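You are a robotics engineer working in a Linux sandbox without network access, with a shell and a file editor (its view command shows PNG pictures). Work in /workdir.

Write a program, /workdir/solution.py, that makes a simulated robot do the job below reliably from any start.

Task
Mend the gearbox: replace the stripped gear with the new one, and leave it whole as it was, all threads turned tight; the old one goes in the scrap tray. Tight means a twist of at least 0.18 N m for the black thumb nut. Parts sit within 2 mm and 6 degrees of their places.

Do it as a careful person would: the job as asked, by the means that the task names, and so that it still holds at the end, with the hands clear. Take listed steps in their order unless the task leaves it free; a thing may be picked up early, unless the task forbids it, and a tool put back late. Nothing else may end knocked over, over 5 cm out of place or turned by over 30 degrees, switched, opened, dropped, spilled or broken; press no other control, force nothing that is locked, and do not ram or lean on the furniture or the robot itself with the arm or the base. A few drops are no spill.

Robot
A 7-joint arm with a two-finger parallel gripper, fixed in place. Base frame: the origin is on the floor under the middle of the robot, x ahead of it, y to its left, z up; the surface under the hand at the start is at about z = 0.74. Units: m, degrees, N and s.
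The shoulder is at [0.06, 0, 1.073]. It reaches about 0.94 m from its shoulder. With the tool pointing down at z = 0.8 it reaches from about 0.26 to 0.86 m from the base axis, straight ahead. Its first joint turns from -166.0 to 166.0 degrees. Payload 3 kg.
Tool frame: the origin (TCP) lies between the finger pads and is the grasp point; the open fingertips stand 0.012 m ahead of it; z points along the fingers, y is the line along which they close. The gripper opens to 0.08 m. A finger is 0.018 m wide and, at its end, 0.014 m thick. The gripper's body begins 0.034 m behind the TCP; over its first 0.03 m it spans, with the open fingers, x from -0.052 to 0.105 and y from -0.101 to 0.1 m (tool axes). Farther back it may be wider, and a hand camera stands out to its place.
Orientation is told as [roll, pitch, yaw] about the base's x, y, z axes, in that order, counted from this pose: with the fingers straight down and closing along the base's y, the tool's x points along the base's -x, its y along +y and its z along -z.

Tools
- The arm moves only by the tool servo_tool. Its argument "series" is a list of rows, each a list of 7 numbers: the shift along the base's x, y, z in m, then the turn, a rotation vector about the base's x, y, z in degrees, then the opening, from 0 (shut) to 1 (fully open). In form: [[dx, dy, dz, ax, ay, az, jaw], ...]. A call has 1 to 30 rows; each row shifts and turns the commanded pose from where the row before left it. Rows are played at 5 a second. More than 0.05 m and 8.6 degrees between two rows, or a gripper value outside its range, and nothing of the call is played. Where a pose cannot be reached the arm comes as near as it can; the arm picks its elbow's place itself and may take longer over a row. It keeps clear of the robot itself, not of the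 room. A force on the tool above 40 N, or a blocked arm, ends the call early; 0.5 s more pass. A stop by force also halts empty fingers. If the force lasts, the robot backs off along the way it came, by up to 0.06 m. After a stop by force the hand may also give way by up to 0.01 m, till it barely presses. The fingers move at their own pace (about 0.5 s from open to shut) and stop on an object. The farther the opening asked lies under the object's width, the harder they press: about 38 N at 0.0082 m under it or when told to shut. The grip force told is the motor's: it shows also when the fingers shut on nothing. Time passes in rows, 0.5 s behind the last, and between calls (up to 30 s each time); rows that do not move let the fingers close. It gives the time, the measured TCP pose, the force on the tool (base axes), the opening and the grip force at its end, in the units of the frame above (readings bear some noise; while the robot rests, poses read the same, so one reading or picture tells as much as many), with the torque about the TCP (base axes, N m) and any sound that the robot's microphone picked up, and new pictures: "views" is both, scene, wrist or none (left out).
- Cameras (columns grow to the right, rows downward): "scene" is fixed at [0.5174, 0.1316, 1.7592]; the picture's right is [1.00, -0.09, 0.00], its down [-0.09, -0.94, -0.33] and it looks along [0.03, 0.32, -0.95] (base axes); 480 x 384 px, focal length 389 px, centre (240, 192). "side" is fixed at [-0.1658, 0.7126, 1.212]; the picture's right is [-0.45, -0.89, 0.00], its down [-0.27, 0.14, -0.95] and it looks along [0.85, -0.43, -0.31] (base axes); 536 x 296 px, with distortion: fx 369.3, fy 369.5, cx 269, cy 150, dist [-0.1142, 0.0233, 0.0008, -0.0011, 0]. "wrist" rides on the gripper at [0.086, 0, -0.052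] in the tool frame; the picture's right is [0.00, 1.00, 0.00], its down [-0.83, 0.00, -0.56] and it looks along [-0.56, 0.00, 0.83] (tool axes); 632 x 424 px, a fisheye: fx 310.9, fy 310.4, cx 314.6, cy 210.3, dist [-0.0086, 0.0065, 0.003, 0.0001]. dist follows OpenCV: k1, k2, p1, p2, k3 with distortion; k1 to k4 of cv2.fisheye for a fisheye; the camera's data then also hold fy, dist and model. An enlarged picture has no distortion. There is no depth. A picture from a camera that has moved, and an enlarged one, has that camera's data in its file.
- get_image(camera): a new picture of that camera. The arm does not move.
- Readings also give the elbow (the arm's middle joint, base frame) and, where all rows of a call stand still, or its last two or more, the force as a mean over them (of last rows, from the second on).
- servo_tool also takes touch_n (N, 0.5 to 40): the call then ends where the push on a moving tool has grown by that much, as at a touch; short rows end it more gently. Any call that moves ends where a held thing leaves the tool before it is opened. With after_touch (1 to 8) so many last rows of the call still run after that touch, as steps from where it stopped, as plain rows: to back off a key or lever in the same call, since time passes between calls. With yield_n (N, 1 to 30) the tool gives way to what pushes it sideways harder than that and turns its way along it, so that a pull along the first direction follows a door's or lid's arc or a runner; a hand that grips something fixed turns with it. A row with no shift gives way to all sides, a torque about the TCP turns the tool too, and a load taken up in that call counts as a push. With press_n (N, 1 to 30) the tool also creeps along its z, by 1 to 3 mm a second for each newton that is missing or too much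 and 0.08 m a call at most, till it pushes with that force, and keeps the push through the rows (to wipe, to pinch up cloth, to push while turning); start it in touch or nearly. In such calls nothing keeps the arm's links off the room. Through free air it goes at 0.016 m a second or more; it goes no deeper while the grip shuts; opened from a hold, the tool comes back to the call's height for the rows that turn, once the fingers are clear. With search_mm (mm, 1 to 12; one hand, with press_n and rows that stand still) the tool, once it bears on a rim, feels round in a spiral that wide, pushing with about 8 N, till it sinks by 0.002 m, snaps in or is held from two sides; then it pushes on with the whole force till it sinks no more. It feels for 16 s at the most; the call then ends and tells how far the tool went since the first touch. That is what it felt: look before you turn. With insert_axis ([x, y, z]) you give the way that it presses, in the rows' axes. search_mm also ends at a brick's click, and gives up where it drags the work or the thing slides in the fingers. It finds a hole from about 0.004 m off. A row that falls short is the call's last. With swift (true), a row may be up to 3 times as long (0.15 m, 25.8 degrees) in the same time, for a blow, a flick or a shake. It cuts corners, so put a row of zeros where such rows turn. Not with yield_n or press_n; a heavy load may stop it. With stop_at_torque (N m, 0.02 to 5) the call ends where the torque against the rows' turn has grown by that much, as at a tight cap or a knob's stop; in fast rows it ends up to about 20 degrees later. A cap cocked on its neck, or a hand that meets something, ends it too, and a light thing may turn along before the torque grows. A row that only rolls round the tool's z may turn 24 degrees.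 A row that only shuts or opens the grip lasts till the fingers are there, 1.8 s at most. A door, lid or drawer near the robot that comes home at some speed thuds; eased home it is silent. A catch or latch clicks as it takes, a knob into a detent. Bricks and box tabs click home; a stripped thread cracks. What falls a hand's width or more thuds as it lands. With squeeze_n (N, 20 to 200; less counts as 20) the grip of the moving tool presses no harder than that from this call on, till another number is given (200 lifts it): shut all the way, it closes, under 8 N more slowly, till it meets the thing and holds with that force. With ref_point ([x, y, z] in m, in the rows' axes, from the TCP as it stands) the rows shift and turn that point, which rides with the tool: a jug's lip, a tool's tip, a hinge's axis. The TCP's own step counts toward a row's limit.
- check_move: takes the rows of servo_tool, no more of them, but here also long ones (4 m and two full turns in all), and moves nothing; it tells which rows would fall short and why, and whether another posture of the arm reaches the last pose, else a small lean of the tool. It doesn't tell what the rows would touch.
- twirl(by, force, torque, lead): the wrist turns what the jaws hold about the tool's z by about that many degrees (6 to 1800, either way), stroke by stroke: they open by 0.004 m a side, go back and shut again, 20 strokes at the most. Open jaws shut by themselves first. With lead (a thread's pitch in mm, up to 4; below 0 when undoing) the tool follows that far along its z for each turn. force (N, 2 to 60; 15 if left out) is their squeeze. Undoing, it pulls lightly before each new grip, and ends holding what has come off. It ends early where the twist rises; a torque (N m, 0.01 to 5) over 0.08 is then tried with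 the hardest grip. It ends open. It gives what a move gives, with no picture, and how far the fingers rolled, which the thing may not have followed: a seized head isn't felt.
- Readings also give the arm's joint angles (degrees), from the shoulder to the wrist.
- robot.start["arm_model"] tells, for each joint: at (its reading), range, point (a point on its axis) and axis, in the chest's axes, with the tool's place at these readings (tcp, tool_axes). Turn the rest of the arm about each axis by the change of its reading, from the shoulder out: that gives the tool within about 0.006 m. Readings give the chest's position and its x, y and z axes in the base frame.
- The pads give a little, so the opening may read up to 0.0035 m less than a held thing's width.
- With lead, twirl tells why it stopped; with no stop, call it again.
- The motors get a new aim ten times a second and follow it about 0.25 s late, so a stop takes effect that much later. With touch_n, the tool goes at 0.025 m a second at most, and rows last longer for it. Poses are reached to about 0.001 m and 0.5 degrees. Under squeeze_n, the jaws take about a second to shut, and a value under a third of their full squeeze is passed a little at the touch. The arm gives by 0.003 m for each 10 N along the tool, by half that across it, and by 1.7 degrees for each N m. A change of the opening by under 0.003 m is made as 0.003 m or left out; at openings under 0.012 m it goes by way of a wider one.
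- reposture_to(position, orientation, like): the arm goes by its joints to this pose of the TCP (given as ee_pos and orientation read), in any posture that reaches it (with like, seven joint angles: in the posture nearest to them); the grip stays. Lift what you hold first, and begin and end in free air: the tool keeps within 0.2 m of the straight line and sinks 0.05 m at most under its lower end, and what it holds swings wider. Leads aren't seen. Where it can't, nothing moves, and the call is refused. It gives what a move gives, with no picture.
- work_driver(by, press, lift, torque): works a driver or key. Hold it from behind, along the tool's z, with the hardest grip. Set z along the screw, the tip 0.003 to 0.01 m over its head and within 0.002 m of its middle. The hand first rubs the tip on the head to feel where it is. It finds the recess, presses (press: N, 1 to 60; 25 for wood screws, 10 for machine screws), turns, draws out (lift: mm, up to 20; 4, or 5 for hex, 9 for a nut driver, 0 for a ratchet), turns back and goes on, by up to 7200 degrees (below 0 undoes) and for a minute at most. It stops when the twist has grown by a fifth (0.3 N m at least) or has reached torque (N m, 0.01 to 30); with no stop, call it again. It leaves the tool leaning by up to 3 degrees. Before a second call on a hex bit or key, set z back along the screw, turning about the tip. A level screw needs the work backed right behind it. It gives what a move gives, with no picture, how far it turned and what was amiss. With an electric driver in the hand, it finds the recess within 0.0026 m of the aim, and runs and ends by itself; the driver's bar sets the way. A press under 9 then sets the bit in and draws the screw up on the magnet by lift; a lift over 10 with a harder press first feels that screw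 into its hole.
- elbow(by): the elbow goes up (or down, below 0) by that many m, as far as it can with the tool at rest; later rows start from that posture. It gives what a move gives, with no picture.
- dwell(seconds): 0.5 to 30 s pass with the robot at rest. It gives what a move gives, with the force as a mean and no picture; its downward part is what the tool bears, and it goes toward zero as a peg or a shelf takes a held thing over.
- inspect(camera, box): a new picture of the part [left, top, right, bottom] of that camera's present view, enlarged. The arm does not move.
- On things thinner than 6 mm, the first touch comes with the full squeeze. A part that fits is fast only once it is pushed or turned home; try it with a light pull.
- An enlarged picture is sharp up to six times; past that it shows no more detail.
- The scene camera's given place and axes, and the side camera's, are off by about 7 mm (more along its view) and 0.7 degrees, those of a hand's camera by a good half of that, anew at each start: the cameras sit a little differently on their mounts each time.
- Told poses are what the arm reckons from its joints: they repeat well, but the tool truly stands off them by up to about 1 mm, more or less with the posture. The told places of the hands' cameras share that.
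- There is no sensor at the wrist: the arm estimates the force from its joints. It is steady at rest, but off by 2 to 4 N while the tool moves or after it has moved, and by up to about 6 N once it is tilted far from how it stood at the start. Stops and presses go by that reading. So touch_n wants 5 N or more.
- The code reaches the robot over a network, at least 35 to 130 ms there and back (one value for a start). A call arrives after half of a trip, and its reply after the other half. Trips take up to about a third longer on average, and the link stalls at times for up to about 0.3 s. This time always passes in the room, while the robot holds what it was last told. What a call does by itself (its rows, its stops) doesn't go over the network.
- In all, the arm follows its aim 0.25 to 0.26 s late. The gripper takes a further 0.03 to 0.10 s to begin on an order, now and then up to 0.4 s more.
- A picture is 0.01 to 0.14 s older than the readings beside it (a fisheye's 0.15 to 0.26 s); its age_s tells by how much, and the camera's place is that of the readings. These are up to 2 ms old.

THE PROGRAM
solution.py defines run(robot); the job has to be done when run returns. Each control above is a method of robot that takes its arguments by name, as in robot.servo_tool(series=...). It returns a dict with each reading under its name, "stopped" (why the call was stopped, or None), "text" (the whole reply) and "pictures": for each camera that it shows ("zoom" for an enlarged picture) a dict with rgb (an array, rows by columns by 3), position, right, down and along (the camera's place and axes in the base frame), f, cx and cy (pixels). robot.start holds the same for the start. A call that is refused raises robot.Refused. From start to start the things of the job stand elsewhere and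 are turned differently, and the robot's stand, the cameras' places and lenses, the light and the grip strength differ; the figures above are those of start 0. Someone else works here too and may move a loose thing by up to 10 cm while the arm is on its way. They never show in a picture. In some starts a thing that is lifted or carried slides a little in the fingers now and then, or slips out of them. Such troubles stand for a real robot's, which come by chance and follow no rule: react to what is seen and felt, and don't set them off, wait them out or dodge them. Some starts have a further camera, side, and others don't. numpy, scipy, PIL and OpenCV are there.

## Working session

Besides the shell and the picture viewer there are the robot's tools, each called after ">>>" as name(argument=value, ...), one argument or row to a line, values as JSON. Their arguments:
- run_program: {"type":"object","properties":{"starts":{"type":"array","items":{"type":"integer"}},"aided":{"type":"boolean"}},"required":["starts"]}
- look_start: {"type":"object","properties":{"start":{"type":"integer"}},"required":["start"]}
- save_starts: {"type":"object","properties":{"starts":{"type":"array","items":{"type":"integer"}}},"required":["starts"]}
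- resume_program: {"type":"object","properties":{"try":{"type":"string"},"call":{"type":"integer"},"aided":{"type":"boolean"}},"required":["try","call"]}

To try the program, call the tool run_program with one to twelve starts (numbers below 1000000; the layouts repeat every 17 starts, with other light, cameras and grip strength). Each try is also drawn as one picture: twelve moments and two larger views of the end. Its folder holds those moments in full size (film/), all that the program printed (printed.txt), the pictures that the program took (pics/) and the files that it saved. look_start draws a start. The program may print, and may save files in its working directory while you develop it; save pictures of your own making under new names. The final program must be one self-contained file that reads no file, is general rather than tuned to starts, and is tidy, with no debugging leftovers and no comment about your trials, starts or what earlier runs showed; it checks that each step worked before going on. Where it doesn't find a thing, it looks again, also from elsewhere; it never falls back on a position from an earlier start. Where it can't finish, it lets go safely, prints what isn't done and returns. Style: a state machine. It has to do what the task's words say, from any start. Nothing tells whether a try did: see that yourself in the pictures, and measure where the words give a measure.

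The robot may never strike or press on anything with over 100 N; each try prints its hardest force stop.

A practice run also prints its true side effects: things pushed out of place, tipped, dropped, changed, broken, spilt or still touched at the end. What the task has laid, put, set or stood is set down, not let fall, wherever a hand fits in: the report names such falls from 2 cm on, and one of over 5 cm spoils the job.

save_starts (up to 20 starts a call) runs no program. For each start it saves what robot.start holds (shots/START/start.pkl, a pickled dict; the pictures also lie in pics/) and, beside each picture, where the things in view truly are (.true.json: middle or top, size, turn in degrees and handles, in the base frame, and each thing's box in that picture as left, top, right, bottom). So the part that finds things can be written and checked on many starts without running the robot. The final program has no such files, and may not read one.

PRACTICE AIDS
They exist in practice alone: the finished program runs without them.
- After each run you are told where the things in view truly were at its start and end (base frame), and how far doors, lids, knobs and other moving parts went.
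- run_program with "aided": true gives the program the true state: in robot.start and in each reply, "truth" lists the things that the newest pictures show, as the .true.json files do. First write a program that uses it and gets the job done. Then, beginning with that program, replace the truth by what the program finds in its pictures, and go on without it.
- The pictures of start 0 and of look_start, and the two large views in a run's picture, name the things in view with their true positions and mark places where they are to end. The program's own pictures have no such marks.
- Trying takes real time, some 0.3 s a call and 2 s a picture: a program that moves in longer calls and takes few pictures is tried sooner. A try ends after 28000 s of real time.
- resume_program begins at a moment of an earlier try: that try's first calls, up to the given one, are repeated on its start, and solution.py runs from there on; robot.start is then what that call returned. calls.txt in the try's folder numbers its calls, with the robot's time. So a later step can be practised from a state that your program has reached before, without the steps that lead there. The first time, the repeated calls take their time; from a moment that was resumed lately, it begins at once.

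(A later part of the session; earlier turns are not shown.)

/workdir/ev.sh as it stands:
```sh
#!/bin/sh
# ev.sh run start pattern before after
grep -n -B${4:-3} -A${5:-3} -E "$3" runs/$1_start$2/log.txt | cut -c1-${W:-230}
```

```bash
cd /workdir; for s in 8 14; do echo "== $s"; W=210 sh ev.sh 038 $s "SETBACK the arm was" 12 2 | head -18; done; python3 st.py 26 27 31 33 35 38 | grep -o "SLIP [^;]*" | sort | uniq -c | sort -k3 | head -80
```

```text
== 8
102-79 servo {'n': 13} 207.6 [0.6395, -0.0802, 0.8194] [-0.3, 0.0, -73.0] F [0.25, 2.62, 1.56] Mz -0.1 w 0.0245 42.2 j 1 -8 59 e1.31 
103-80 servo {'n': 10} 210.1 [0.6405, -0.0802, 0.8193] [0.1, 0.1, 166.6] F [2.6, -0.9, 2.1] Mz -0.13 w 0.0245 42.3 j -44 35 -151 e1.29 
104-81 servo {'n': 3} 211.2 [0.6404, -0.0803, 0.8196] [0.0, 0.1, 166.6] F [2.51, -0.94, 2.14] Mz -0.09 w 0.0245 42.0 j -44 36 -151 e1.29 
105-82 servo {'n': 6} 213.0 [0.6402, -0.08, 0.8224] [0.0, 0.0, 166.2] F [0.84, 0.83, 2.52] Mz -0.2 w 0.0245 41.9 j -44 36 -151 e1.29 
106-   # pull 2.8 0.38
107-   # PICK right thumb nut
108-83 servo {'n': 2} 213.9 [0.6399, -0.0798, 0.8286] [0.0, -0.1, 166.2] F [0.0, 1.5, 3.2] Mz -0.29 w 0.0245 41.7 j -44 36 -151 e1.29 
109-   # STATE choose right thumb nut
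110-   # STATE park right thumb nut
111-   # plan [ 0.15   -0.11   -0.0355] roll -110.0 lean 0.0 span 0.025 over 0.0 crowd 0.0 cost 11.361
112-   # plan [ 0.15   -0.11   -0.0355] roll -110.0 lean 0.0 span 0.025 over 0.0 crowd 0.0 cost 0.003
113-84 servo {'n': 7} 219.7 [0.5739, -0.1287, 0.8385] [-0.3, -0.1, 121.1] F [2.56, 2.74, 2.2] Mz -0.2 w 0.0 32.5 j -46 30 -119 e1.34 heard: thud, thud | stopped in row 1: the held thing left the tool (injected)
114:   # SETBACK the arm was stopped in row 1: the held thing left the tool (injected)
115-   # STATE recover right thumb nut
116-85 servo {'n': 3} 220.8 [0.5739, -0.1288, 0.8385] [-0.3, -0.1, 121.1] F [2.61, 2.77, 2.23] Mz -0.19 w 0.0 32.5 j -46 30 -119 e1.34 
== 14
58-47 servo {'n': 13} 120.8 [0.1444, 0.7394, 0.8182] [0.2, -0.2, 18.3] F [-0.81, 0.6, -0.64] Mz -0.07 w 0.0246 32.8 j 82 2 66 e1.20 
59-48 servo {'n': 10} 123.5 [0.1448, 0.7396, 0.8194] [0.0, 0.0, -102.5] F [0.6, 2.8, -1.7] Mz -0.07 w 0.0246 32.9 j 56 41 -155 e1.16 
60-49 servo {'n': 3} 124.7 [0.1448, 0.7396, 0.8195] [0.0, 0.0, -102.6] F [1.04, 3.3, -1.78] Mz -0.07 w 0.0246 32.9 j 56 41 -155 e1.16 
61-50 servo {'n': 6} 126.5 [0.1446, 0.7398, 0.8212] [0.0, 0.0, -102.6] F [0.49, 3.5, -1.37] Mz -0.16 w 0.0246 32.8 j 56 41 -155 e1.17 
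62-   # pull 1.7 0.41
63-   # PICK left thumb nut
64-51 servo {'n': 2} 127.5 [0.1446, 0.7394, 0.8287] [0.0, -0.1, -102.6] F [-1.3, 1.5, -1.9] Mz -0.22 w 0.0246 32.8 j 55 41 -155 e1.17 
65-   # STATE choose left thumb nut
66-   # STATE park left thumb nut
67-   # plan [-0.11   -0.13   -0.0355] roll -110.0 lean 0.0 span 0.025 over 0.0 crowd 0.0 cost 11.365
68-   # plan [-0.11   -0.13   -0.0355] roll -95.0 lean 0.0 span 0.025 over 0.0 crowd 0.0 cost 0.003
69-52 servo {'n': 4} 132.9 [0.1323, 0.6997, 0.8576] [0.1, -0.3, -125.6] F [-0.46, 0.44, 0.14] Mz -0.07 w 0.0 26.0 j 52 40 -130 e1.22 heard: thud | stopped in row 1: the held thing left the tool (injected)
70:   # SETBACK the arm was stopped in row 1: the held thing left the tool (injected)
71-   # STATE recover left thumb nut
72-53 servo {'n': 3} 134.1 [0.1323, 0.6997, 0.8576] [0.1, -0.3, -125.6] F [-0.42, 0.35, 0.42] Mz -0.06 w 0.0 26.1 j 52 40 -130 e1.22 
      1 SLIP double ge +3s 0.04m z0.830
      1 SLIP double ge +4s 0.04m z0.815
      1 SLIP double ge +4s 0.05m z0.816
      1 SLIP double ge +4s 0.05m z0.836
      1 SLIP double ge +4s 0.06m z0.846
      1 SLIP double ge +6s 0.09m z0.834
      1 SLIP double ge +6s 0.10m z0.843
      1 SLIP double ge +6s 0.13m z0.820
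      1 SLIP double ge +7s 0.23m z0.873
      1 SLIP double ge +8s 0.15m z0.873
      1 SLIP double ge +8s 0.23m z0.879
      1 SLIP double ge +9s 0.16m z0.844
      1 SLIP double ge +9s 0.22m z0.839
      1 SLIP left thum +4s 0.05m z0.807
      1 SLIP left thum +4s 0.06m z0.811
      1 SLIP left thum +5s 0.13m z0.798
      1 SLIP left thum +6s 0.06m z0.858 thud
      1 SLIP left thum +6s 0.08m z0.844
      1 SLIP left thum +6s 0.10m z0.836
      1 SLIP left thum +7s 0.16m z0.781
      1 SLIP left thum +8s 0.13m z0.827
      1 SLIP left thum +8s 0.14m z0.823
      1 SLIP left thum +9s 0.17m z0.771
      1 SLIP new gear +4s 0.05m z0.812
      1 SLIP new gear +4s 0.10m z0.810
      1 SLIP new gear +5s 0.05m z0.813
      1 SLIP new gear +8s 0.18m z0.868
      1 SLIP right thu +3s 0.04m z0.859
      1 SLIP right thu +6s 0.09m z0.839
      1 SLIP right thu +7s 0.08m z0.842
      1 SLIP right thu +7s 0.09m z0.839 thud
      1 SLIP spacer +3s 0.04m z0.835
      1 SLIP spacer +4s 0.05m z0.841
      1 SLIP spacer +4s 0.05m z0.846
      1 SLIP spacer +5s 0.05m z0.804
      1 SLIP spacer +7s 0.14m z0.858
      1 SLIP spacer +7s 0.15m z0.831
      1 SLIP spacer +7s 0.17m z0.857
      1 SLIP spacer +8s 0.18m z0.826
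      1 SLIP spacer +9s 0.22m z0.765
      1 SLIP stripped  +27s 0.50m z0.832
      1 SLIP stripped  +3s 0.04m z0.822
      1 SLIP stripped  +3s 0.04m z0.823
      1 SLIP stripped  +3s 0.05m z0.829
      1 SLIP stripped  +4s 0.06m z0.843
      1 SLIP stripped  +4s 0.07m z0.856
      1 SLIP stripped  +5s 0.13m z0.838
      1 SLIP stripped  +7s 0.09m z0.870
      1 SLIP stripped  +9s 0.20m z0.856
      1 SLIP top plate +4s 0.04m z0.844
      1 SLIP top plate +5s 0.05m z0.858
      1 SLIP top plate +7s 0.15m z0.837
      1 SLIP top plate +8s 0.15m z0.834
```

```bash
cd /workdir && ls && cat build.sh && wc -l src/*
```

```text
__pycache__
build.sh
dev.py
e1.py
ev.sh
explib.py
lib.py
log.txt
mont.py
old
pics
pr.sh
runs
shots
show.py
solution.py
src
st.py
start0
sub.py
tmp
cd /workdir
if [ "$1" = final ]; then cat src/[0-8]*.py | grep -v -E '^\s*(note|dump)\(' > solution.py; else cat src/*.py > solution.py; fi
python3 -m py_compile solution.py
   123 src/00_head.py
    59 src/10_view.py
   154 src/20_shapes.py
   164 src/30_fit.py
   165 src/40_bench.py
   284 src/50_arm.py
   124 src/55_parts.py
   117 src/56_site.py
   284 src/57_hand.py
   124 src/58_sight.py
   454 src/60_job.py
    64 src/90_dev.py
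  2116 total
```

```bash
cd /workdir && cat src/60_job.py
```

```text
# ---------------------------------------------------------------------------------- the job

STROKE = 239.0                  # how far one stroke of the wrist turns a nut
STROKE_ENDS = (ROLL_MIDDLE - 124.0, ROLL_MIDDLE + 115.0)
SHORT_STROKE = 72.0             # a slow one that tightens
TIGHT = 0.2                     # N m, a little over what the job asks
MOST_SETBACKS, MOST_CHOICES = 20, 200


class Job:
    """A state machine: each state is a method that returns the next one."""

    def __init__(self, robot):
        self.robot = robot
        self.arm, self.site = Arm(robot), Workplace()
        self.hand = Hand(self.arm, self.site)
        self.sight = Sight(self.arm, self.site, self.hand)
        site = self.site
        in_the_way = [*site.nuts, site.plate, site.double, site.spacer]
        self.steps = ([(part, LOOSE) for part in in_the_way] + [(site.old, SCRAPPED)]
                      + [(part, SEATED) for part in [site.new] + in_the_way[::-1]])
        self.lookouts = ([(None, name) for name in robot.start["pictures"]]
                         + list(product((45.0, 90.0, 135.0, 0.0, -45.0), ("scene", "wrist"))))
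        self.rough_box = None
        self.setbacks = self.choices = self.tray_searches = 0

    @property
    def part(self):
        return self.steps[0][0]

    @property
    def goal(self):
        return self.steps[0][1]

    def run(self):
        state = self.find_gearbox
        while state:
            note("STATE", state.__name__, self.steps and self.part.name)
            try:
                state = state()
            except (Trouble, self.robot.Refused, np.linalg.LinAlgError) as trouble:
                print(f"Setback in {state.__name__}: {trouble}")
                note("SETBACK", trouble)
                self.setbacks += 1
                state = self.after_setback(state, trouble)
        self.report()

    def after_setback(self, state, trouble):
        if state in (self.give_up, self.withdraw):
            return self.withdraw if state == self.give_up else None
        if state in (self.recover, self.rearrange) and self.setbacks > MOST_SETBACKS:
            return self.give_up
        return self.rearrange if isinstance(trouble, Shortfall) else self.recover

    def report(self):
        if not self.steps:
            print("The gearbox is mended: the new gear is in, both nuts are tight, the old gear is in the tray.")
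            return
        print(f"The gearbox is not mended. The {self.part.name} is {self.part.place}. Not done:")
        for part, goal in self.steps:
            print(f"  putting the {part.name} {goal}" + ", tight" * (goal == SEATED and part in self.site.nuts))

    # -------------------------------------------------------------- getting to know the bench

    def find_gearbox(self):
        arm = self.arm
        if not self.lookouts:
            print("The gearbox was not found.")
            return self.give_up
        azimuth, name = self.lookouts.pop(0)
        if azimuth is not None:
            arm.take_posture(azimuth)
        view = arm.picture(name)
        for _, guess in sorted(red_bars(view, arm.shoulder), key=lambda bar: bar[0])[:3]:
            fit = fit_top(arm.enlarged(name, view, view.camera, guess.origin, 0.12), guess, 0.02)
            note("coarse", name, fit.pose.origin, fit.pose.yaw, fit.quality)
            if fit.quality > GOOD_FIT:
                self.rough_box = Pose.level([*fit.pose.origin[:2], guess.origin[2]], fit.pose.yaw)
                return self.measure_gearbox
        return self.find_gearbox

    def measure_gearbox(self):
        """Views from all round and a touch tell where the gearbox stands and how the camera sits."""
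        arm, site, box = self.arm, self.site, self.rough_box
        azimuth = arm.azimuth(box.origin)
        arm.open(FULL_OPENING)
        arm.take_posture(azimuth)
        arm.move(tool_pose(box.origin + 0.16 * UP - 0.03 * heading(azimuth), azimuth - 10), rest=2)
        views = [arm.close_up(box.origin, 0.13)]
        fits = [fit_top(views[0], box, 0.035)]
        if fits[0].quality < GOOD_FIT:
            raise Trouble("the gearbox was not seen from close by")
        site.box = box = Pose.level(fits[0].pose.origin, fits[0].pose.yaw)
        along = self.hand.work_yaw
        for x, yaw in [(0, azimuth - 60), (STUDS[0], azimuth + 20), (0, azimuth + 170), (STUDS[1], along), (0, along)]:
            arm.move(tool_pose(box([x * MM, 0, 0.075]), yaw), rest=2)
            view = arm.close_up(box([x * MM / 3, 0, 0.01]), 0.1)
            fit = fit_top(view, box, 0.02)
            if fit.quality > GOOD_FIT and abs(wrap(fit.pose.yaw - box.yaw)) < 5:
                views.append(view)
                fits.append(fit)
        if len(views) < 4:
            raise Trouble("the gearbox was not seen from enough sides")
        box = self.sight.calibrate(views, fits)
        arm.move(tool_pose(box([0.012, 0, PLATE.height + FINGERTIP + 0.018]), along), jaw=0.0, rest=1)
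        if not arm.feel_down(0.015, 0.02):
            raise Trouble("the top plate was not felt")
        site.set_gearbox(self.sight.calibrate(views, fits, arm.tool.origin[2] - FINGERTIP - PLATE.height))
        arm.rise(0.04, step=0.02)
        return self.survey

    def survey(self):
        """Charts the bench from above and finds the loose things on it."""
        arm, site = self.arm, self.site
        chart, azimuth = Chart(site.bench), arm.azimuth(site.box.origin)
        away = nearer_way(site.box.yaw + 90, azimuth)
        arm.rise(max(0.0, site.box.origin[2] + 0.09 - arm.aim.origin[2]), step=0.03)
        for back in (0.2, 0.0):
            pose = tool_pose(site.box.origin - back * heading(away) + 0.03 * heading(away - 90) + 0.23 * UP, away)
            if site.chart is None:
                arm.move(pose, step=0.04, rest=2, jaw=FULL_OPENING)
            else:
                self.hand.travel(pose, jaw=FULL_OPENING)
            chart.add(arm.picture("wrist"))
        site.enter(chart)
        dump("chart", chart=chart, clutter=site.clutter, things=[(t.name, t.place, t.pose) for t in site.things])
        return self.choose

    def search(self):
        """Finds a part that has slipped or been moved."""
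        part, fits = self.part, []
        sure = 0.66 if isinstance(part.shape, Gear) else 0.8
        self.survey()
        for spot in self.site.likely_spots(part):
            fits.append(self.sight.examine(part, spot))
            if fits[-1].quality > sure:
                break
        best = max(fits, key=lambda fit: fit.quality)
        if best.quality < sure - 0.08:
            self.setbacks += 6
            raise Trouble(f"the {part.name} was not found")
        self.site.take_note(part, best.pose)
        note("found", part.name, part.place)
        return self.choose

    def search_tray(self):
        self.tray_searches += 1
        self.survey()
        if self.site.tray.place == LOST:
            self.setbacks += 6
            raise Trouble("the scrap tray was not found")
        return self.choose

    # -------------------------------------------------------------- deciding

    def is_done(self, part, goal):
        return part.place == goal and (goal != SEATED or part.tight)

    def choose(self):
        while self.steps and self.is_done(*self.steps[0]):
            self.steps.pop(0)
        if not self.steps:
            return self.withdraw
        self.choices += 1
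        if self.choices > MOST_CHOICES:
            return self.give_up
        part, goal, hand = self.part, self.goal, self.hand
        lacks_tray = goal == SCRAPPED and self.site.tray.place == LOST
        if part.place == HELD:
            if goal == LOOSE or lacks_tray or not hand.proper or (goal == SEATED and hand.tilt > MOST_TILT):
                return self.park
            return self.scrap if goal == SCRAPPED else self.fit
        self.arm.lift_elbow()
        if lacks_tray:
            return self.search_tray
        if part.place == SEATED and part in self.site.nuts:
            return self.screw_on if goal == SEATED else self.unscrew
        return {SEATED: self.take_off, LOOSE: self.fetch, ASTRAY: self.pick_up}.get(part.place, self.search)

    def feel_hand(self):
        """Sees what the hand still holds; an empty one opens."""
        arm, hand = self.arm, self.hand
        arm.play(arm.still(3))
        if hand.part is not None and arm.opening < 0.004:
            hand.release(LOST)
        if hand.part is None:
            arm.open(min(FULL_OPENING, max(arm.opening + 0.008, 0.03)))
        elif abs(arm.opening - hand.span) > 0.003:
            hand.span, hand.proper = arm.opening, False

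    def recover(self):
        """After a setback: up into free air."""
        self.feel_hand()
        self.arm.rise(0.03)
        return self.resume

    def rearrange(self):
        """After the arm has fallen short: back into its working posture."""
        self.feel_hand()
        self.arm.take_posture(self.arm.azimuth((self.site.box or self.arm.aim).origin))
        return self.resume

    def resume(self):
        if self.setbacks > MOST_SETBACKS:
            return self.give_up
        return self.find_gearbox if self.site.bench is None else self.survey if self.site.chart is None else self.choose

    def give_up(self):
        """Sets down what the hand holds."""
        if self.hand.part is not None:
            self.set_down()
            self.hand.let_go(LOOSE)
        return self.withdraw

    def withdraw(self):
        arm = self.arm
        if self.hand.part is not None and arm.feel_down(self.hand.pose.origin[2] - BENCH_HEIGHT, 0.01):
            self.hand.let_go(ASTRAY)
        arm.take_posture(arm.azimuth(arm.aim.origin))
        return None

    # -------------------------------------------------------------- taking apart

    def look_at_seat(self, part):
        """Measures a part on the gearbox, and with it the place where it will have to go back."""
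        self.hand.hover(tool_pose(part.grip_point, self.hand.work_yaw), 0.035, part.width + VIEW_GAP)
        if not self.sight.look_at(part, 0.003):
            part.place = LOST
            raise Trouble(f"the {part.name} was not seen on the gearbox")
        if apart(part.pose.origin, part.seat.origin) < 2.0 * MM:
            axes = part.seat.axes if part.is_round else part.pose.axes
            part.seat = Pose([*part.pose.origin[:2], part.seat.origin[2]], axes)
            if part is self.site.old:
                self.site.new.seat = part.seat

    def grip_nut(self, nut, roll, squeeze):
        """Shuts the fingers on a nut on its stud, with the wrist wound back for a stroke."""
        arm = self.arm
        place = nut.seat.origin + (nut.unscrewed + nut.grip_height) * UP
        self.hand.come_down(nut, tool_pose(place, arm.azimuth(place) - roll), nut.width)
        arm.shut(squeeze)

    def turn_nut(self, nut, angle, **pace):
        """One stroke, the hand following the thread."""
        self.hand.check_width(nut, nut.width)
        unscrewed = float(np.clip(nut.unscrewed + angle / 360 * PITCH, 0, THREAD_LENGTH))
        self.arm.play_freely(self.arm.roll_rows(angle, unscrewed - nut.unscrewed, **pace))
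        nut.unscrewed, nut.pose = unscrewed, nut.seat.shifted(unscrewed * UP)

    def unscrew(self):
        arm, nut = self.arm, self.part
        self.look_at_seat(nut)
        self.grip_nut(nut, STROKE_ENDS[1], UNDO_SQUEEZE)
        nut.tight = False
        for _ in range(20):
            self.turn_nut(nut, STROKE)
            if nut.unscrewed >= THREAD_LENGTH and self.comes_free():
                nut.pose = Pose.level(arm.tool.origin - nut.grip_height * UP)
                self.hand.lift(nut)
                return self.choose
            arm.regrip(nut.width + PLAY, -STROKE)
        raise Trouble("the nut does not come off")

    def comes_free(self):
        """A light pull: a nut whose thread still holds keeps the hand down."""
        arm = self.arm
        arm.play(arm.still(3))
        height, force = arm.tool.origin[2], arm.force[2]
        arm.rise(3.0 * MM, step=1.0 * MM, rest=3)
        free = arm.tool.origin[2] - height > 1.5 * MM and arm.force[2] - force > -6.0
        note("pull", (arm.tool.origin[2] - height) / MM, arm.force[2] - force)
        if not free:
            arm.rise(-3.0 * MM)
        return free

    def take_off(self):
        part, hand = self.part, self.hand
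        self.look_at_seat(part)
        hand.take(part, tool_pose(part.grip_point, hand.work_yaw), part.width)
        return self.choose

    def set_down(self):
        """Lowers the carried part onto a free piece of the bench."""
        arm, hand, terrain = self.arm, self.hand, self.site.terrain()
        spot = hand.free_spot(terrain)
        goal = hand.resting_pose(spot, hand.parking_yaws(spot), terrain, upright=True)
        hand.hover(goal, CARRY_HEIGHT)
        arm.feel_down(arm.tool.origin[2] - goal.origin[2], 0.008)
        hand.check_hold()
        gap = arm.tool.origin[2] - goal.origin[2]
        note("park gap", gap / MM)
        if gap > 0.012 and hand.proper:
            self.site.bar(spot)
            hand.proper = False
            raise Trouble("the place on the bench is not free")

    def park(self):
        part, hand = self.part, self.hand
        self.set_down()
        stands = hand.proper and part.toppled(hand.pose.tilt) < 12.0
        hand.let_go(LOOSE if stands else LOST)
        part.pose = Pose.level([*part.middle[:2], self.site.bench.origin[2]], part.pose.yaw)
        return self.choose

    def scrap(self):
        """Lays the stripped gear into the tray."""
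        arm, hand, gear, tray = self.arm, self.hand, self.part, self.site.tray

        def in_tray():
            floor = tray.pose.origin + TRAY_FLOOR.high * MM * UP - 0.005 * heading(arm.azimuth(tray.pose.origin))
            return hand.resting_pose(floor, arm.yaws_at(floor), self.site.terrain(), upright=False)

        hand.hover(in_tray(), 0.06)
        if not self.sight.look_at(tray, 0.02, least=CLEAR_FIT - 0.06 * min(self.tray_searches, 3)):
            tray.place = LOST
            raise Trouble("the scrap tray is not where it was")
        goal = in_tray()
        hand.hover(goal, 0.03)
        arm.feel_down(arm.tool.origin[2] - goal.origin[2], 0.005)
        hand.check_hold()
        note("tray gap", (arm.tool.origin[2] - goal.origin[2]) / MM)
        if arm.tool.origin[2] - goal.origin[2] > 0.012:
            hand.proper = False
            raise Trouble("the gear did not reach the tray's floor")
        hand.let_go(SCRAPPED)
        gear.pose = Pose.level([*gear.middle[:2], tray.pose.origin[2] + TRAY_FLOOR.high * MM])
        return self.check_tray

    def check_tray(self):
        """A look at the tray, and at the stripped gear in it."""
        gear, tray = self.part, self.site.tray
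        self.hand.hover(self.arm.aim, 0.02, jaw=0.05)
        if not self.sight.look_at(tray, 0.01, least=CLEAR_FIT):
            tray.place = LOST
        if not (self.sight.look_at(gear, 0.015) and self.site.in_tray(gear.middle)):
            gear.place = LOST
        note("in tray", gear.place, tray.pose.local(gear.pose.origin))
        return self.choose

    # -------------------------------------------------------------- putting together

    def fetch(self):
        """Takes a part that stands on the bench."""
        part, hand = self.part, self.hand
        hand.hover(hand.proper_grip(part)[0], 0.045, jaw=part.width + VIEW_GAP)
        if not self.sight.look_at(part, 0.012):
            part.place = LOST
            raise Trouble(f"the {part.name} is not where it was")
        return self.grasp(*hand.proper_grip(part))

    def pick_up(self):
        """Takes a part that has fallen over, or onto other things."""
        return self.grasp(*self.hand.righting_grip(self.part))

    def grasp(self, grip, span):
        """Takes a loose part; one that the fingers miss has to be found anew."""
        part, hand = self.part, self.hand
        if hand.should_drag(part, grip, span):
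            return self.drag_clear
        try:
            hand.hover(grip, 0.03, jaw=span + PLAY)
            hand.take(part, grip, span)
        except Trouble:
            if part.place != HELD:
                part.place = LOST
                hand.misses.append(grip)
            raise
        return self.choose

    def drag_clear(self):
        try:
            self.hand.drag(self.part)
        finally:
            self.part.place = LOST
        return self.choose

    def fit(self):
        """Puts the carried part on its shaft or stud."""
        arm, hand, part, box = self.arm, self.hand, self.part, self.site.box
        part.unscrewed = THREAD_LENGTH if part in self.site.nuts else 0.0
        top, rest = box.origin[2] + part.pin_top * MM, part.seat.shifted(part.unscrewed * UP)
        clear = box.origin[2] + STUD_TOP * MM + 0.012
        hand.travel(hand.fitting_pose([*rest.origin[:2], clear]))
        for offset in 1.5 * MM * np.array([0 * EAST, 0 * EAST, EAST, -EAST, NORTH, -NORTH]):
            if not self.sight.look_in_hand() or hand.tilt > MOST_TILT:
                break
            goal = hand.fitting_pose([*rest(offset)[:2], top + 0.004])
            arm.move(Pose([*goal.origin[:2], arm.aim.origin[2]], goal.axes))
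            arm.move(goal, step=0.008, rest=1)
            arm.settle(goal)
            if self.push_home(rest.origin[2], top):
                hand.let_go(SEATED)
                part.pose = rest
                return self.check_seat
            arm.rise(clear - hand.pose.origin[2], step=0.006, rest=2)
        hand.proper = False
        raise Trouble(f"the {part.name} does not go on")

    def push_home(self, rest, top):
        """Slides the carried part down its pin, with a firmer push where it catches; tells whether it got home."""
        hand = self.hand
        for push in (7.0, 12.0):
            self.arm.feel_down(hand.pose.origin[2] - rest, 0.004, push)
            hand.check_hold()
            note("fit gap", (hand.pose.origin[2] - rest) / MM, self.arm.force)
            if hand.pose.origin[2] < rest + 1.5 * MM:
                return True
            if hand.pose.origin[2] > top - 2.5 * MM:
                break
        return False

    def check_seat(self):
        """A look at the part just fitted; one that does not sit right is looked for from all round."""
        part, expected = self.part, self.part.pose
        self.arm.play(self.arm.still(2, part.width + VIEW_GAP))
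        found = self.sight.look_at(part, 0.003, give=0.003)
        note("seat check", found, (part.pose.origin - expected.origin) / MM)
        if not found or np.linalg.norm(part.pose.origin - expected.origin) > 3.0 * MM:
            part.place = LOST
        part.pose = expected
        return self.choose

    def screw_on(self):
        """Runs a nut down its thread, all but the last part of a turn."""
        arm, nut = self.arm, self.part
        self.hand.hover(tool_pose(nut.grip_point, tool_yaw(arm.aim)), 0.03, nut.width + PLAY)
        self.grip_nut(nut, STROKE_ENDS[0], TIGHTEN_SQUEEZE)
        for stroke in range(int(nut.unscrewed / PITCH * 360 / STROKE)):
            if stroke:
                arm.regrip(nut.width + PLAY, STROKE)
            self.turn_nut(nut, -STROKE)
        return self.tighten

    def tighten(self):
        """Turns on, the fingers sliding round the nut once it is down, until it has twice borne twist enough."""
        arm, nut, twists = self.arm, self.part, []
        while len(twists) < 4 or sorted(twists)[-2] < TIGHT:
            if len(twists) > 18:
                self.steps.insert(0, (nut, LOOSE))
                raise Trouble("the nut does not get tight")
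            start = ROLL_MIDDLE - SHORT_STROKE + 13.0 * len(twists) % 36.0      # each time elsewhere on the knurl
            arm.regrip(nut.width + PLAY, arm.roll - start)
            self.turn_nut(nut, -SHORT_STROKE, step=6.0)
            twists.append(arm.release_twist(nut.width + PLAY))
        print(f"The {nut.name} is tight: it bears {sorted(twists)[-2]:.2f} N m.")
        nut.tight, nut.unscrewed, nut.pose = True, 0.0, nut.seat
        arm.rise(0.035)
        return self.check_seat


def run(robot):
    Job(robot).run()
```

```bash
cd /workdir && cat src/57_hand.py
```

```text
# ---------------------------------------------------------------------------------- handling parts

CARRY_SQUEEZE, UNDO_SQUEEZE, TIGHTEN_SQUEEZE = 32.0, 45.0, 36.0
CARRY_HEIGHT = 0.035            # over the bare bench: above any loose part, wherever it may have got to
PLAY = 0.012                    # how much wider than a part the fingers are held to go round it
VIEW_GAP = 0.032                # and how much wider to keep them out of its picture
LEANS = steps(45.0, 3.0)
RESTING_LEANS = np.arange(-27.0, 58.0, 3.0)
MOST_TILT = 10.0                # of a part in the fingers that is to be fitted


def off_centre(grip):
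    """Grips a little beside or short of one, for tight places, each with a cost."""
    for shift in np.array(list(product((0, -6, 6), (0, -4, 4), (0, -3, -6, -9)))):
        yield Pose(grip(shift * MM), grip.axes), 0.1 * float(shift @ shift)


class Hand:
    """Takes, carries and leaves parts, and plans the poses for that."""

    def __init__(self, arm, site):
        self.arm, self.site = arm, site
        self.part = self.held = None    # the carried part, and its pose in the tool's frame
        self.span = 0.0                 # its width between the fingers
        self.proper = False             # whether it is held in the way that it is fitted
        self.misses = []                # grips that have failed since a part was last lifted
        self.drags = 0                  # and how often it has been dragged since

    @property
    def pose(self):
        return self.arm.tool @ self.held

    @property
    def tilt(self):
        return 180.0 - self.held.tilt

    @property
    def work_yaw(self):
        """The tool's yaw along the gearbox."""
        box = self.site.box
        return nearer_way(box.yaw, self.arm.azimuth(box.origin) - ROLL_MIDDLE)

    # taking and leaving

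    def check_width(self, part, span):
        if abs(self.arm.opening - span) > (0.005 if part.place == ASTRAY else 0.003):
            raise Trouble(f"the fingers do not hold the {part.name}")

    def check_hold(self):
        self.check_width(self.part, self.span)

    def come_down(self, part, grip, span):
        """Brings the open fingers down round a part, from where they hover over it."""
        arm = self.arm
        above = Pose([*grip.origin[:2], arm.aim.origin[2]], grip.axes)
        arm.move(above, rest=2, jaw=span + PLAY)
        arm.settle(above, 0.8 * MM)
        if arm.feel_down(arm.tool.origin[2] - grip.origin[2], push=8.0):
            if arm.tool.origin[2] > grip.origin[2] + (0.006 if part.place == ASTRAY else 0.003):
                raise Trouble(f"the fingers met something over the {part.name}")
            arm.rise(1.0 * MM)

    def take(self, part, grip, span):
        self.come_down(part, grip, span)
        self.arm.shut(CARRY_SQUEEZE)
        self.check_width(part, span)
        self.lift(part)

    def lift(self, part):
        """Raises the part between the shut fingers, which have squared it up, clear of what it stands on."""
        arm = self.arm
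        seen = arm.tool.inverse() @ part.pose
        axis, side = unit(seen.axes[:, 2] * [1, 0, 1]), np.copysign(1.0, seen.axes[1, 1]) * NORTH
        by_faces = abs(seen.axes[1, 2]) > 0.7
        axes = seen.axes if by_faces else np.column_stack([np.cross(side, axis), side, axis])
        self.held = Pose(seen(part.centre) * [1, 0, 1] - axes @ part.centre, axes)
        self.part, self.span, self.proper = part, arm.opening, part.place != ASTRAY
        self.misses, self.drags = [], 0
        rise = self.site.box.origin[2] + part.pin_top * MM + 0.006 - part.pose.origin[2]
        if part.place != SEATED:
            rise = self.site.terrain(without=part).lift_needed(part.pose(part.hull), 0.02)
        part.place = HELD
        note("PICK", part.name)
        arm.rise(max(rise, 0.003), step=0.006)
        self.check_hold()

    def should_drag(self, part, grip, span):
        """Whether a part lies low, and in a place that is too tight for a grip."""
        crowding = self.site.terrain(without=part).crowding(grip(finger_points(span + PLAY)))
        lies_low = self.site.bench.local(part.pose(part.hull))[:, 2].min() < 0.016
        return lies_low and self.drags < 2 + len(self.misses) // 2 and crowding > (1.0 if self.misses else 15.0)

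    def drag(self, part):
        """Draws a part towards the open bench, with the lowest edge of the shut fingertips pressed on its top."""
        arm, terrain, hull = self.arm, self.site.terrain(without=part), part.pose(part.hull)
        self.drags += 1
        ahead = np.reshape([0.01, 0.02, 0.03, 0.05, 0.08], (-1, 1, 1))
        way = max(map(heading, range(0, 360, 30)),
                  key=lambda way: np.minimum(terrain.room_at(hull + ahead * way), 0.04).mean())
        top = np.append(part.middle[:2], hull[:, 2].max())
        poses = [tool_pose(top, yaw, lean) @ Pose([0.008 * np.sign(lean), 0, -FINGERTIP])
                 for yaw, lean in product(arm.yaws_at(top), LEANS)]
        pose, _ = self.roomiest([(pose, -PLAY, 0.0) for pose in poses], terrain)
        self.hover(pose, 0.015, jaw=0.0)
        if arm.feel_down(arm.tool.origin[2] - pose.origin[2], top[2] - part.middle[2]):
            arm.rise(-2.0 * MM)
            arm.play([[*0.003 * way, 0, 0, 0, 0]] * 13, touch_n=15.0)
        note("drag", way, arm.force)
        arm.rise(0.03)

    def release(self, place):
        """Notes that the carried part is no longer in the hand."""
        self.part.place, self.part.pose = place, self.pose
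        self.part = self.held = None
        note("DROP")

    def let_go(self, place):
        self.release(place)
        self.arm.open(self.span + PLAY)
        self.arm.rise(0.035)

    # going places

    def route(self, goal, terrain):
        """The corners of a way that keeps a carried part over the bare bench, where that is no long way round."""
        arm = self.arm
        ends = [arm.aim.origin, goal.origin]
        if self.part is None:
            return ends
        hull = self.held(self.part.hull[::2]) @ arm.aim.axes.T
        corners = self.site.box(grid(EAST, steps(0.15, 0.15), NORTH, np.array([-0.095, 0.095])))
        corners[:, 2] = np.mean(ends, 0)[2]

        def cost(way):
            length = length_along(way)[-1]
            points = spread_along(way, int(length / 0.01) + 1)
            beyond = np.maximum(arm.distance(points) - max(0.76, *arm.distance(np.array(ends))), 0)
            return length * np.mean(1.0 + 100.0 * terrain.tops_near(points[:, None] + hull).max(1) + 200.0 * beyond)

        ways = [[ends[0], *vias, ends[1]] for count in (0, 1, 2) for vias in permutations(corners, count)]
        return min(ways, key=cost)

    def drawn_in(self, pose, terrain):
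        """A pose shifted so far that it is within the arm's reach, and that the hand keeps off the walls."""
        arm = self.arm
        pose = pose.shifted(-arm.overreach(pose) * heading(arm.azimuth(pose.origin)))
        for _ in range(20):
            if not terrain.near_wall(arm.underside(pose, FULL_OPENING)):
                break
            pose = pose.shifted(0.01 * heading(bearing(self.site.box.origin - pose.origin)))
        return pose

    def travel(self, goal, jaw=None):
        """Goes to a pose as low as is safe, rising over what stands on the way."""
        arm, terrain = self.arm, self.site.terrain()
        way = self.route(goal, terrain)
        path = arm.line_to(goal, int(np.ceil(length_along(way)[-1] / 0.02)))
        path = [Pose(origin, pose.axes) for origin, pose in zip(spread_along(way, len(path)), path)]
        path = [arm.aim] + [self.drawn_in(pose, terrain) for pose in path]
        heights = np.array([pose.origin[2] + max(0.0, self.lift_needed(pose, terrain, jaw)) for pose in path])
        index = np.arange(len(path))
        heights = np.max(heights - 0.025 * np.maximum(np.abs(index[:, None] - index) - 1, 0), 1)
        poses, last = [], arm.aim
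        for pose in [Pose([*low.origin[:2], z], low.axes) for low, z in zip(path, heights)] + [goal]:
            count = int(np.ceil(np.linalg.norm(pose.origin - last.origin) / 0.035 - 1e-6))
            between = np.linspace(last.origin, pose.origin, count + 1)[1:-1]
            poses += [Pose(origin, last.axes) for origin in between] + [pose]
            last = pose
        arm.follow(poses, rest=2, jaw=jaw)

    def lift_needed(self, pose, terrain, jaw=None):
        carried = [] if self.part is None else [(pose @ self.held)(self.part.hull)]
        points = np.concatenate([self.arm.underside(pose, max(self.arm.opening, jaw or 0.0))] + carried)
        return terrain.lift_needed(points, CARRY_HEIGHT)

    def hover(self, pose, height, jaw=None):
        """Goes to at least a height over a pose, clear of what stands there."""
        height = max(height, self.lift_needed(pose, self.site.terrain(), jaw))
        self.travel(pose.shifted(height * UP), jaw)

    # choosing poses

    def roomiest(self, options, terrain):
        """Of (pose, span, cost) for the tool, the one within reach that leaves the hand most room."""
        arm, work_yaw = self.arm, self.work_yaw

        def plain_cost(option):
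            pose, _, cost = option
            lean = 180.0 - pose.tilt
            cost += 25.0 * sum(apart(pose.origin, miss.origin) < 0.02 and np.sum(pose.axes * miss.axes) > 2.9
                               for miss in self.misses)
            return (cost + 3000.0 * arm.overreach(pose) + 0.3 * lean + 0.003 * abs(wrap(tool_yaw(pose) - work_yaw))
                    + 100.0 * (abs(arm.roll_at(pose) - ROLL_MIDDLE) > ROLL_SWING - max(0.0, lean - 15.0)))

        best, least = None, np.inf
        for cost, (pose, span, _) in sorted(zip(map(plain_cost, options), options), key=lambda pair: pair[0]):
            if cost >= least:
                break
            cost += terrain.crowding(np.concatenate([arm.underside(pose, span + PLAY), pose(finger_points(span))]))
            if cost < least:
                best, least = (pose, span), cost
        if best is None or arm.overreach(best[0]) > 0.012:
            raise Trouble("the place is out of reach")
        note("plan", self.site.box.local(best[0].origin), "roll", arm.roll_at(best[0]), "lean", 180 - best[0].tilt, "span", best[1], "over", arm.overreach(best[0]), "crowd", terrain.crowding(arm.underside(best[0], best[1] + PLAY)), "cost", float(least))
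        return best

    def proper_grip(self, part):
        """The pose and span for taking a part that stands on the bench; far out, the fingers have to lean."""
        yaws = self.arm.yaws_at(part.pose.origin) if part.is_round else [part.pose.yaw, part.pose.yaw + 180]
        options = []
        for lean, yaw in product(LEANS, yaws):
            tip = FINGERTIP * np.cos(np.radians(lean)) + 0.009 * np.sin(np.radians(abs(lean)))
            pose = tool_pose(part.pose.origin + (part.grip_height - FINGERTIP + tip) * UP, yaw, lean)
            pose = pose.shifted(-0.008 * pose.axes[:, 2] * [1, 1, 0])
            options += [(pose.shifted(aside * MM * heading(yaw)), part.width,
                         6.0 * (abs(lean) > MOST_TILT) + 3.2 * abs(aside)) for aside in (0, -4, 4)]
        return self.roomiest(options, self.site.terrain(without=part))

    def righting_grip(self, part):
        """The pose and span for taking a part as it lies, such that the hand can then turn it upright."""
        square_to = part.pose.axes[:, 2 if part.is_round else 0]
        yaws = [bearing(square_to), bearing(square_to) + 180, *self.arm.yaws_at(part.middle)]
        yaws = [yaw for yaw in yaws if abs(heading(yaw + 90) @ square_to) < (0.15 if part.is_round else 0.01)]
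        bodies, options = part.shape.smooth.bodies, []
        for body, yaw, lean in product(bodies, yaws, LEANS[::2]):
            span = 2 * (body.radius + body.stretch[1]) * MM
            axes = turn(np.outer(RESTING_LEANS - lean, heading(yaw + 90))) @ part.pose.axes
            unrighted = np.min(part.unrighted(tilt_of(axes)) + 0.3 * np.abs(RESTING_LEANS))
            central = tool_pose(part.pose((body.low + body.high) / 2 * MM * UP), yaw, lean)
            for pose, cost in off_centre(central):
                levels = part.pose.local(pose(finger_points(span)))[:, 2] / MM
                if all(other.radius <= body.radius or levels.min() > other.high + 1 or levels.max() < other.low - 1
                       for other in bodies):
                    options.append((pose, span, cost + unrighted))
        if part.shape in (NUT, SPACER) and abs(part.pose.tilt - 90.0) < 12.0:
            options += [(pose, part.shape.height, cost + 70.0) for side in (-90, 90)
                        for pose, cost in off_centre(tool_pose(part.middle, bearing(square_to) + side))]
        return self.roomiest(options, self.site.terrain(without=part))

    def resting_pose(self, point, yaws, terrain, upright):
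        """The tool's pose that has the carried part touch a floor at a point; if asked, as upright as can be."""
        hull, options = self.held(self.part.hull), []
        for lean, yaw in product(RESTING_LEANS, yaws):
            pose = tool_pose(point, yaw, lean)
            lowest = pose(hull)[:, 2].min()
            fall = max(0.0, lowest - self.arm.underside(pose, self.span)[:, 2].min() + 1.0 * MM)
            foot = [*(pose @ self.held)(self.part.centre)[:2], lowest - fall]
            cost = upright * self.part.unrighted((pose @ self.held).tilt) + (1500.0 if fall < 0.012 else 9000.0) * fall
            options.append((pose.shifted(point - foot), self.span, cost))
        return self.roomiest(options, terrain)[0]

    def fitting_pose(self, point):
        """The tool's pose that has the carried part upright at a point, and turned as on its seat."""
        axes = tool_pose(point, self.work_yaw).axes
        if self.tilt > 2.0 or not self.part.is_round:
            axes = turn(unit(np.cross(axes @ self.held.axes[:, 2], UP)) * self.tilt) @ axes
        if not self.part.is_round:
            axes = turn([0, 0, wrap(self.part.seat.yaw - Pose(axes=axes @ self.held.axes).yaw)]) @ axes
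        return Pose(point - axes @ self.held.origin, axes)

    def free_spot(self, terrain):
        """A place on the bench, near the gearbox, with room round the carried part and for an upright hand over it."""
        part, bench = self.part, self.site.bench
        local = level_shifts(0.3, 0.01)
        spots = bench(local)
        spine = np.linspace(-1, 1, 9)[:, None] * part.bulk.stretch[0] * MM * bench.axes[:, 0]
        room = terrain.room_at(spots[:, None] + spine).min(1) - part.size[1] / 2
        cost = (np.linalg.norm(spots - part.seat.origin, axis=1) + np.linalg.norm(spots - self.pose.origin, axis=1) / 2
                + 10.0 * np.maximum((0.04 if self.proper else 0.07) - room, 0)
                + 10.0 * np.maximum(0.12 - PLATE_BODY.gap(local / MM) * MM, 0)
                + 10.0 * np.maximum(np.abs(self.arm.distance(spots) - 0.57) - 0.15, 0))
        if self.proper and self.tilt > MOST_TILT:
            cost[np.linalg.norm(spots - part.pose.origin, axis=1) < 0.08] += 0.3
        best = [k for k in np.argsort(cost) if room[k] >= 0.012][:300]
        if not best:
            raise Trouble("there is no room on the bench")
        options = [(tool_pose(spots[k] + part.grip_height * UP, yaw), part.width, 50.0 * cost[k])
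                   for k in best for yaw in self.parking_yaws(spots[k])[::2]]
        return self.roomiest(options, terrain)[0].origin - part.grip_height * UP

    def parking_yaws(self, spot):
        return self.arm.yaws_at(spot) if self.part.is_round else [self.work_yaw]
```

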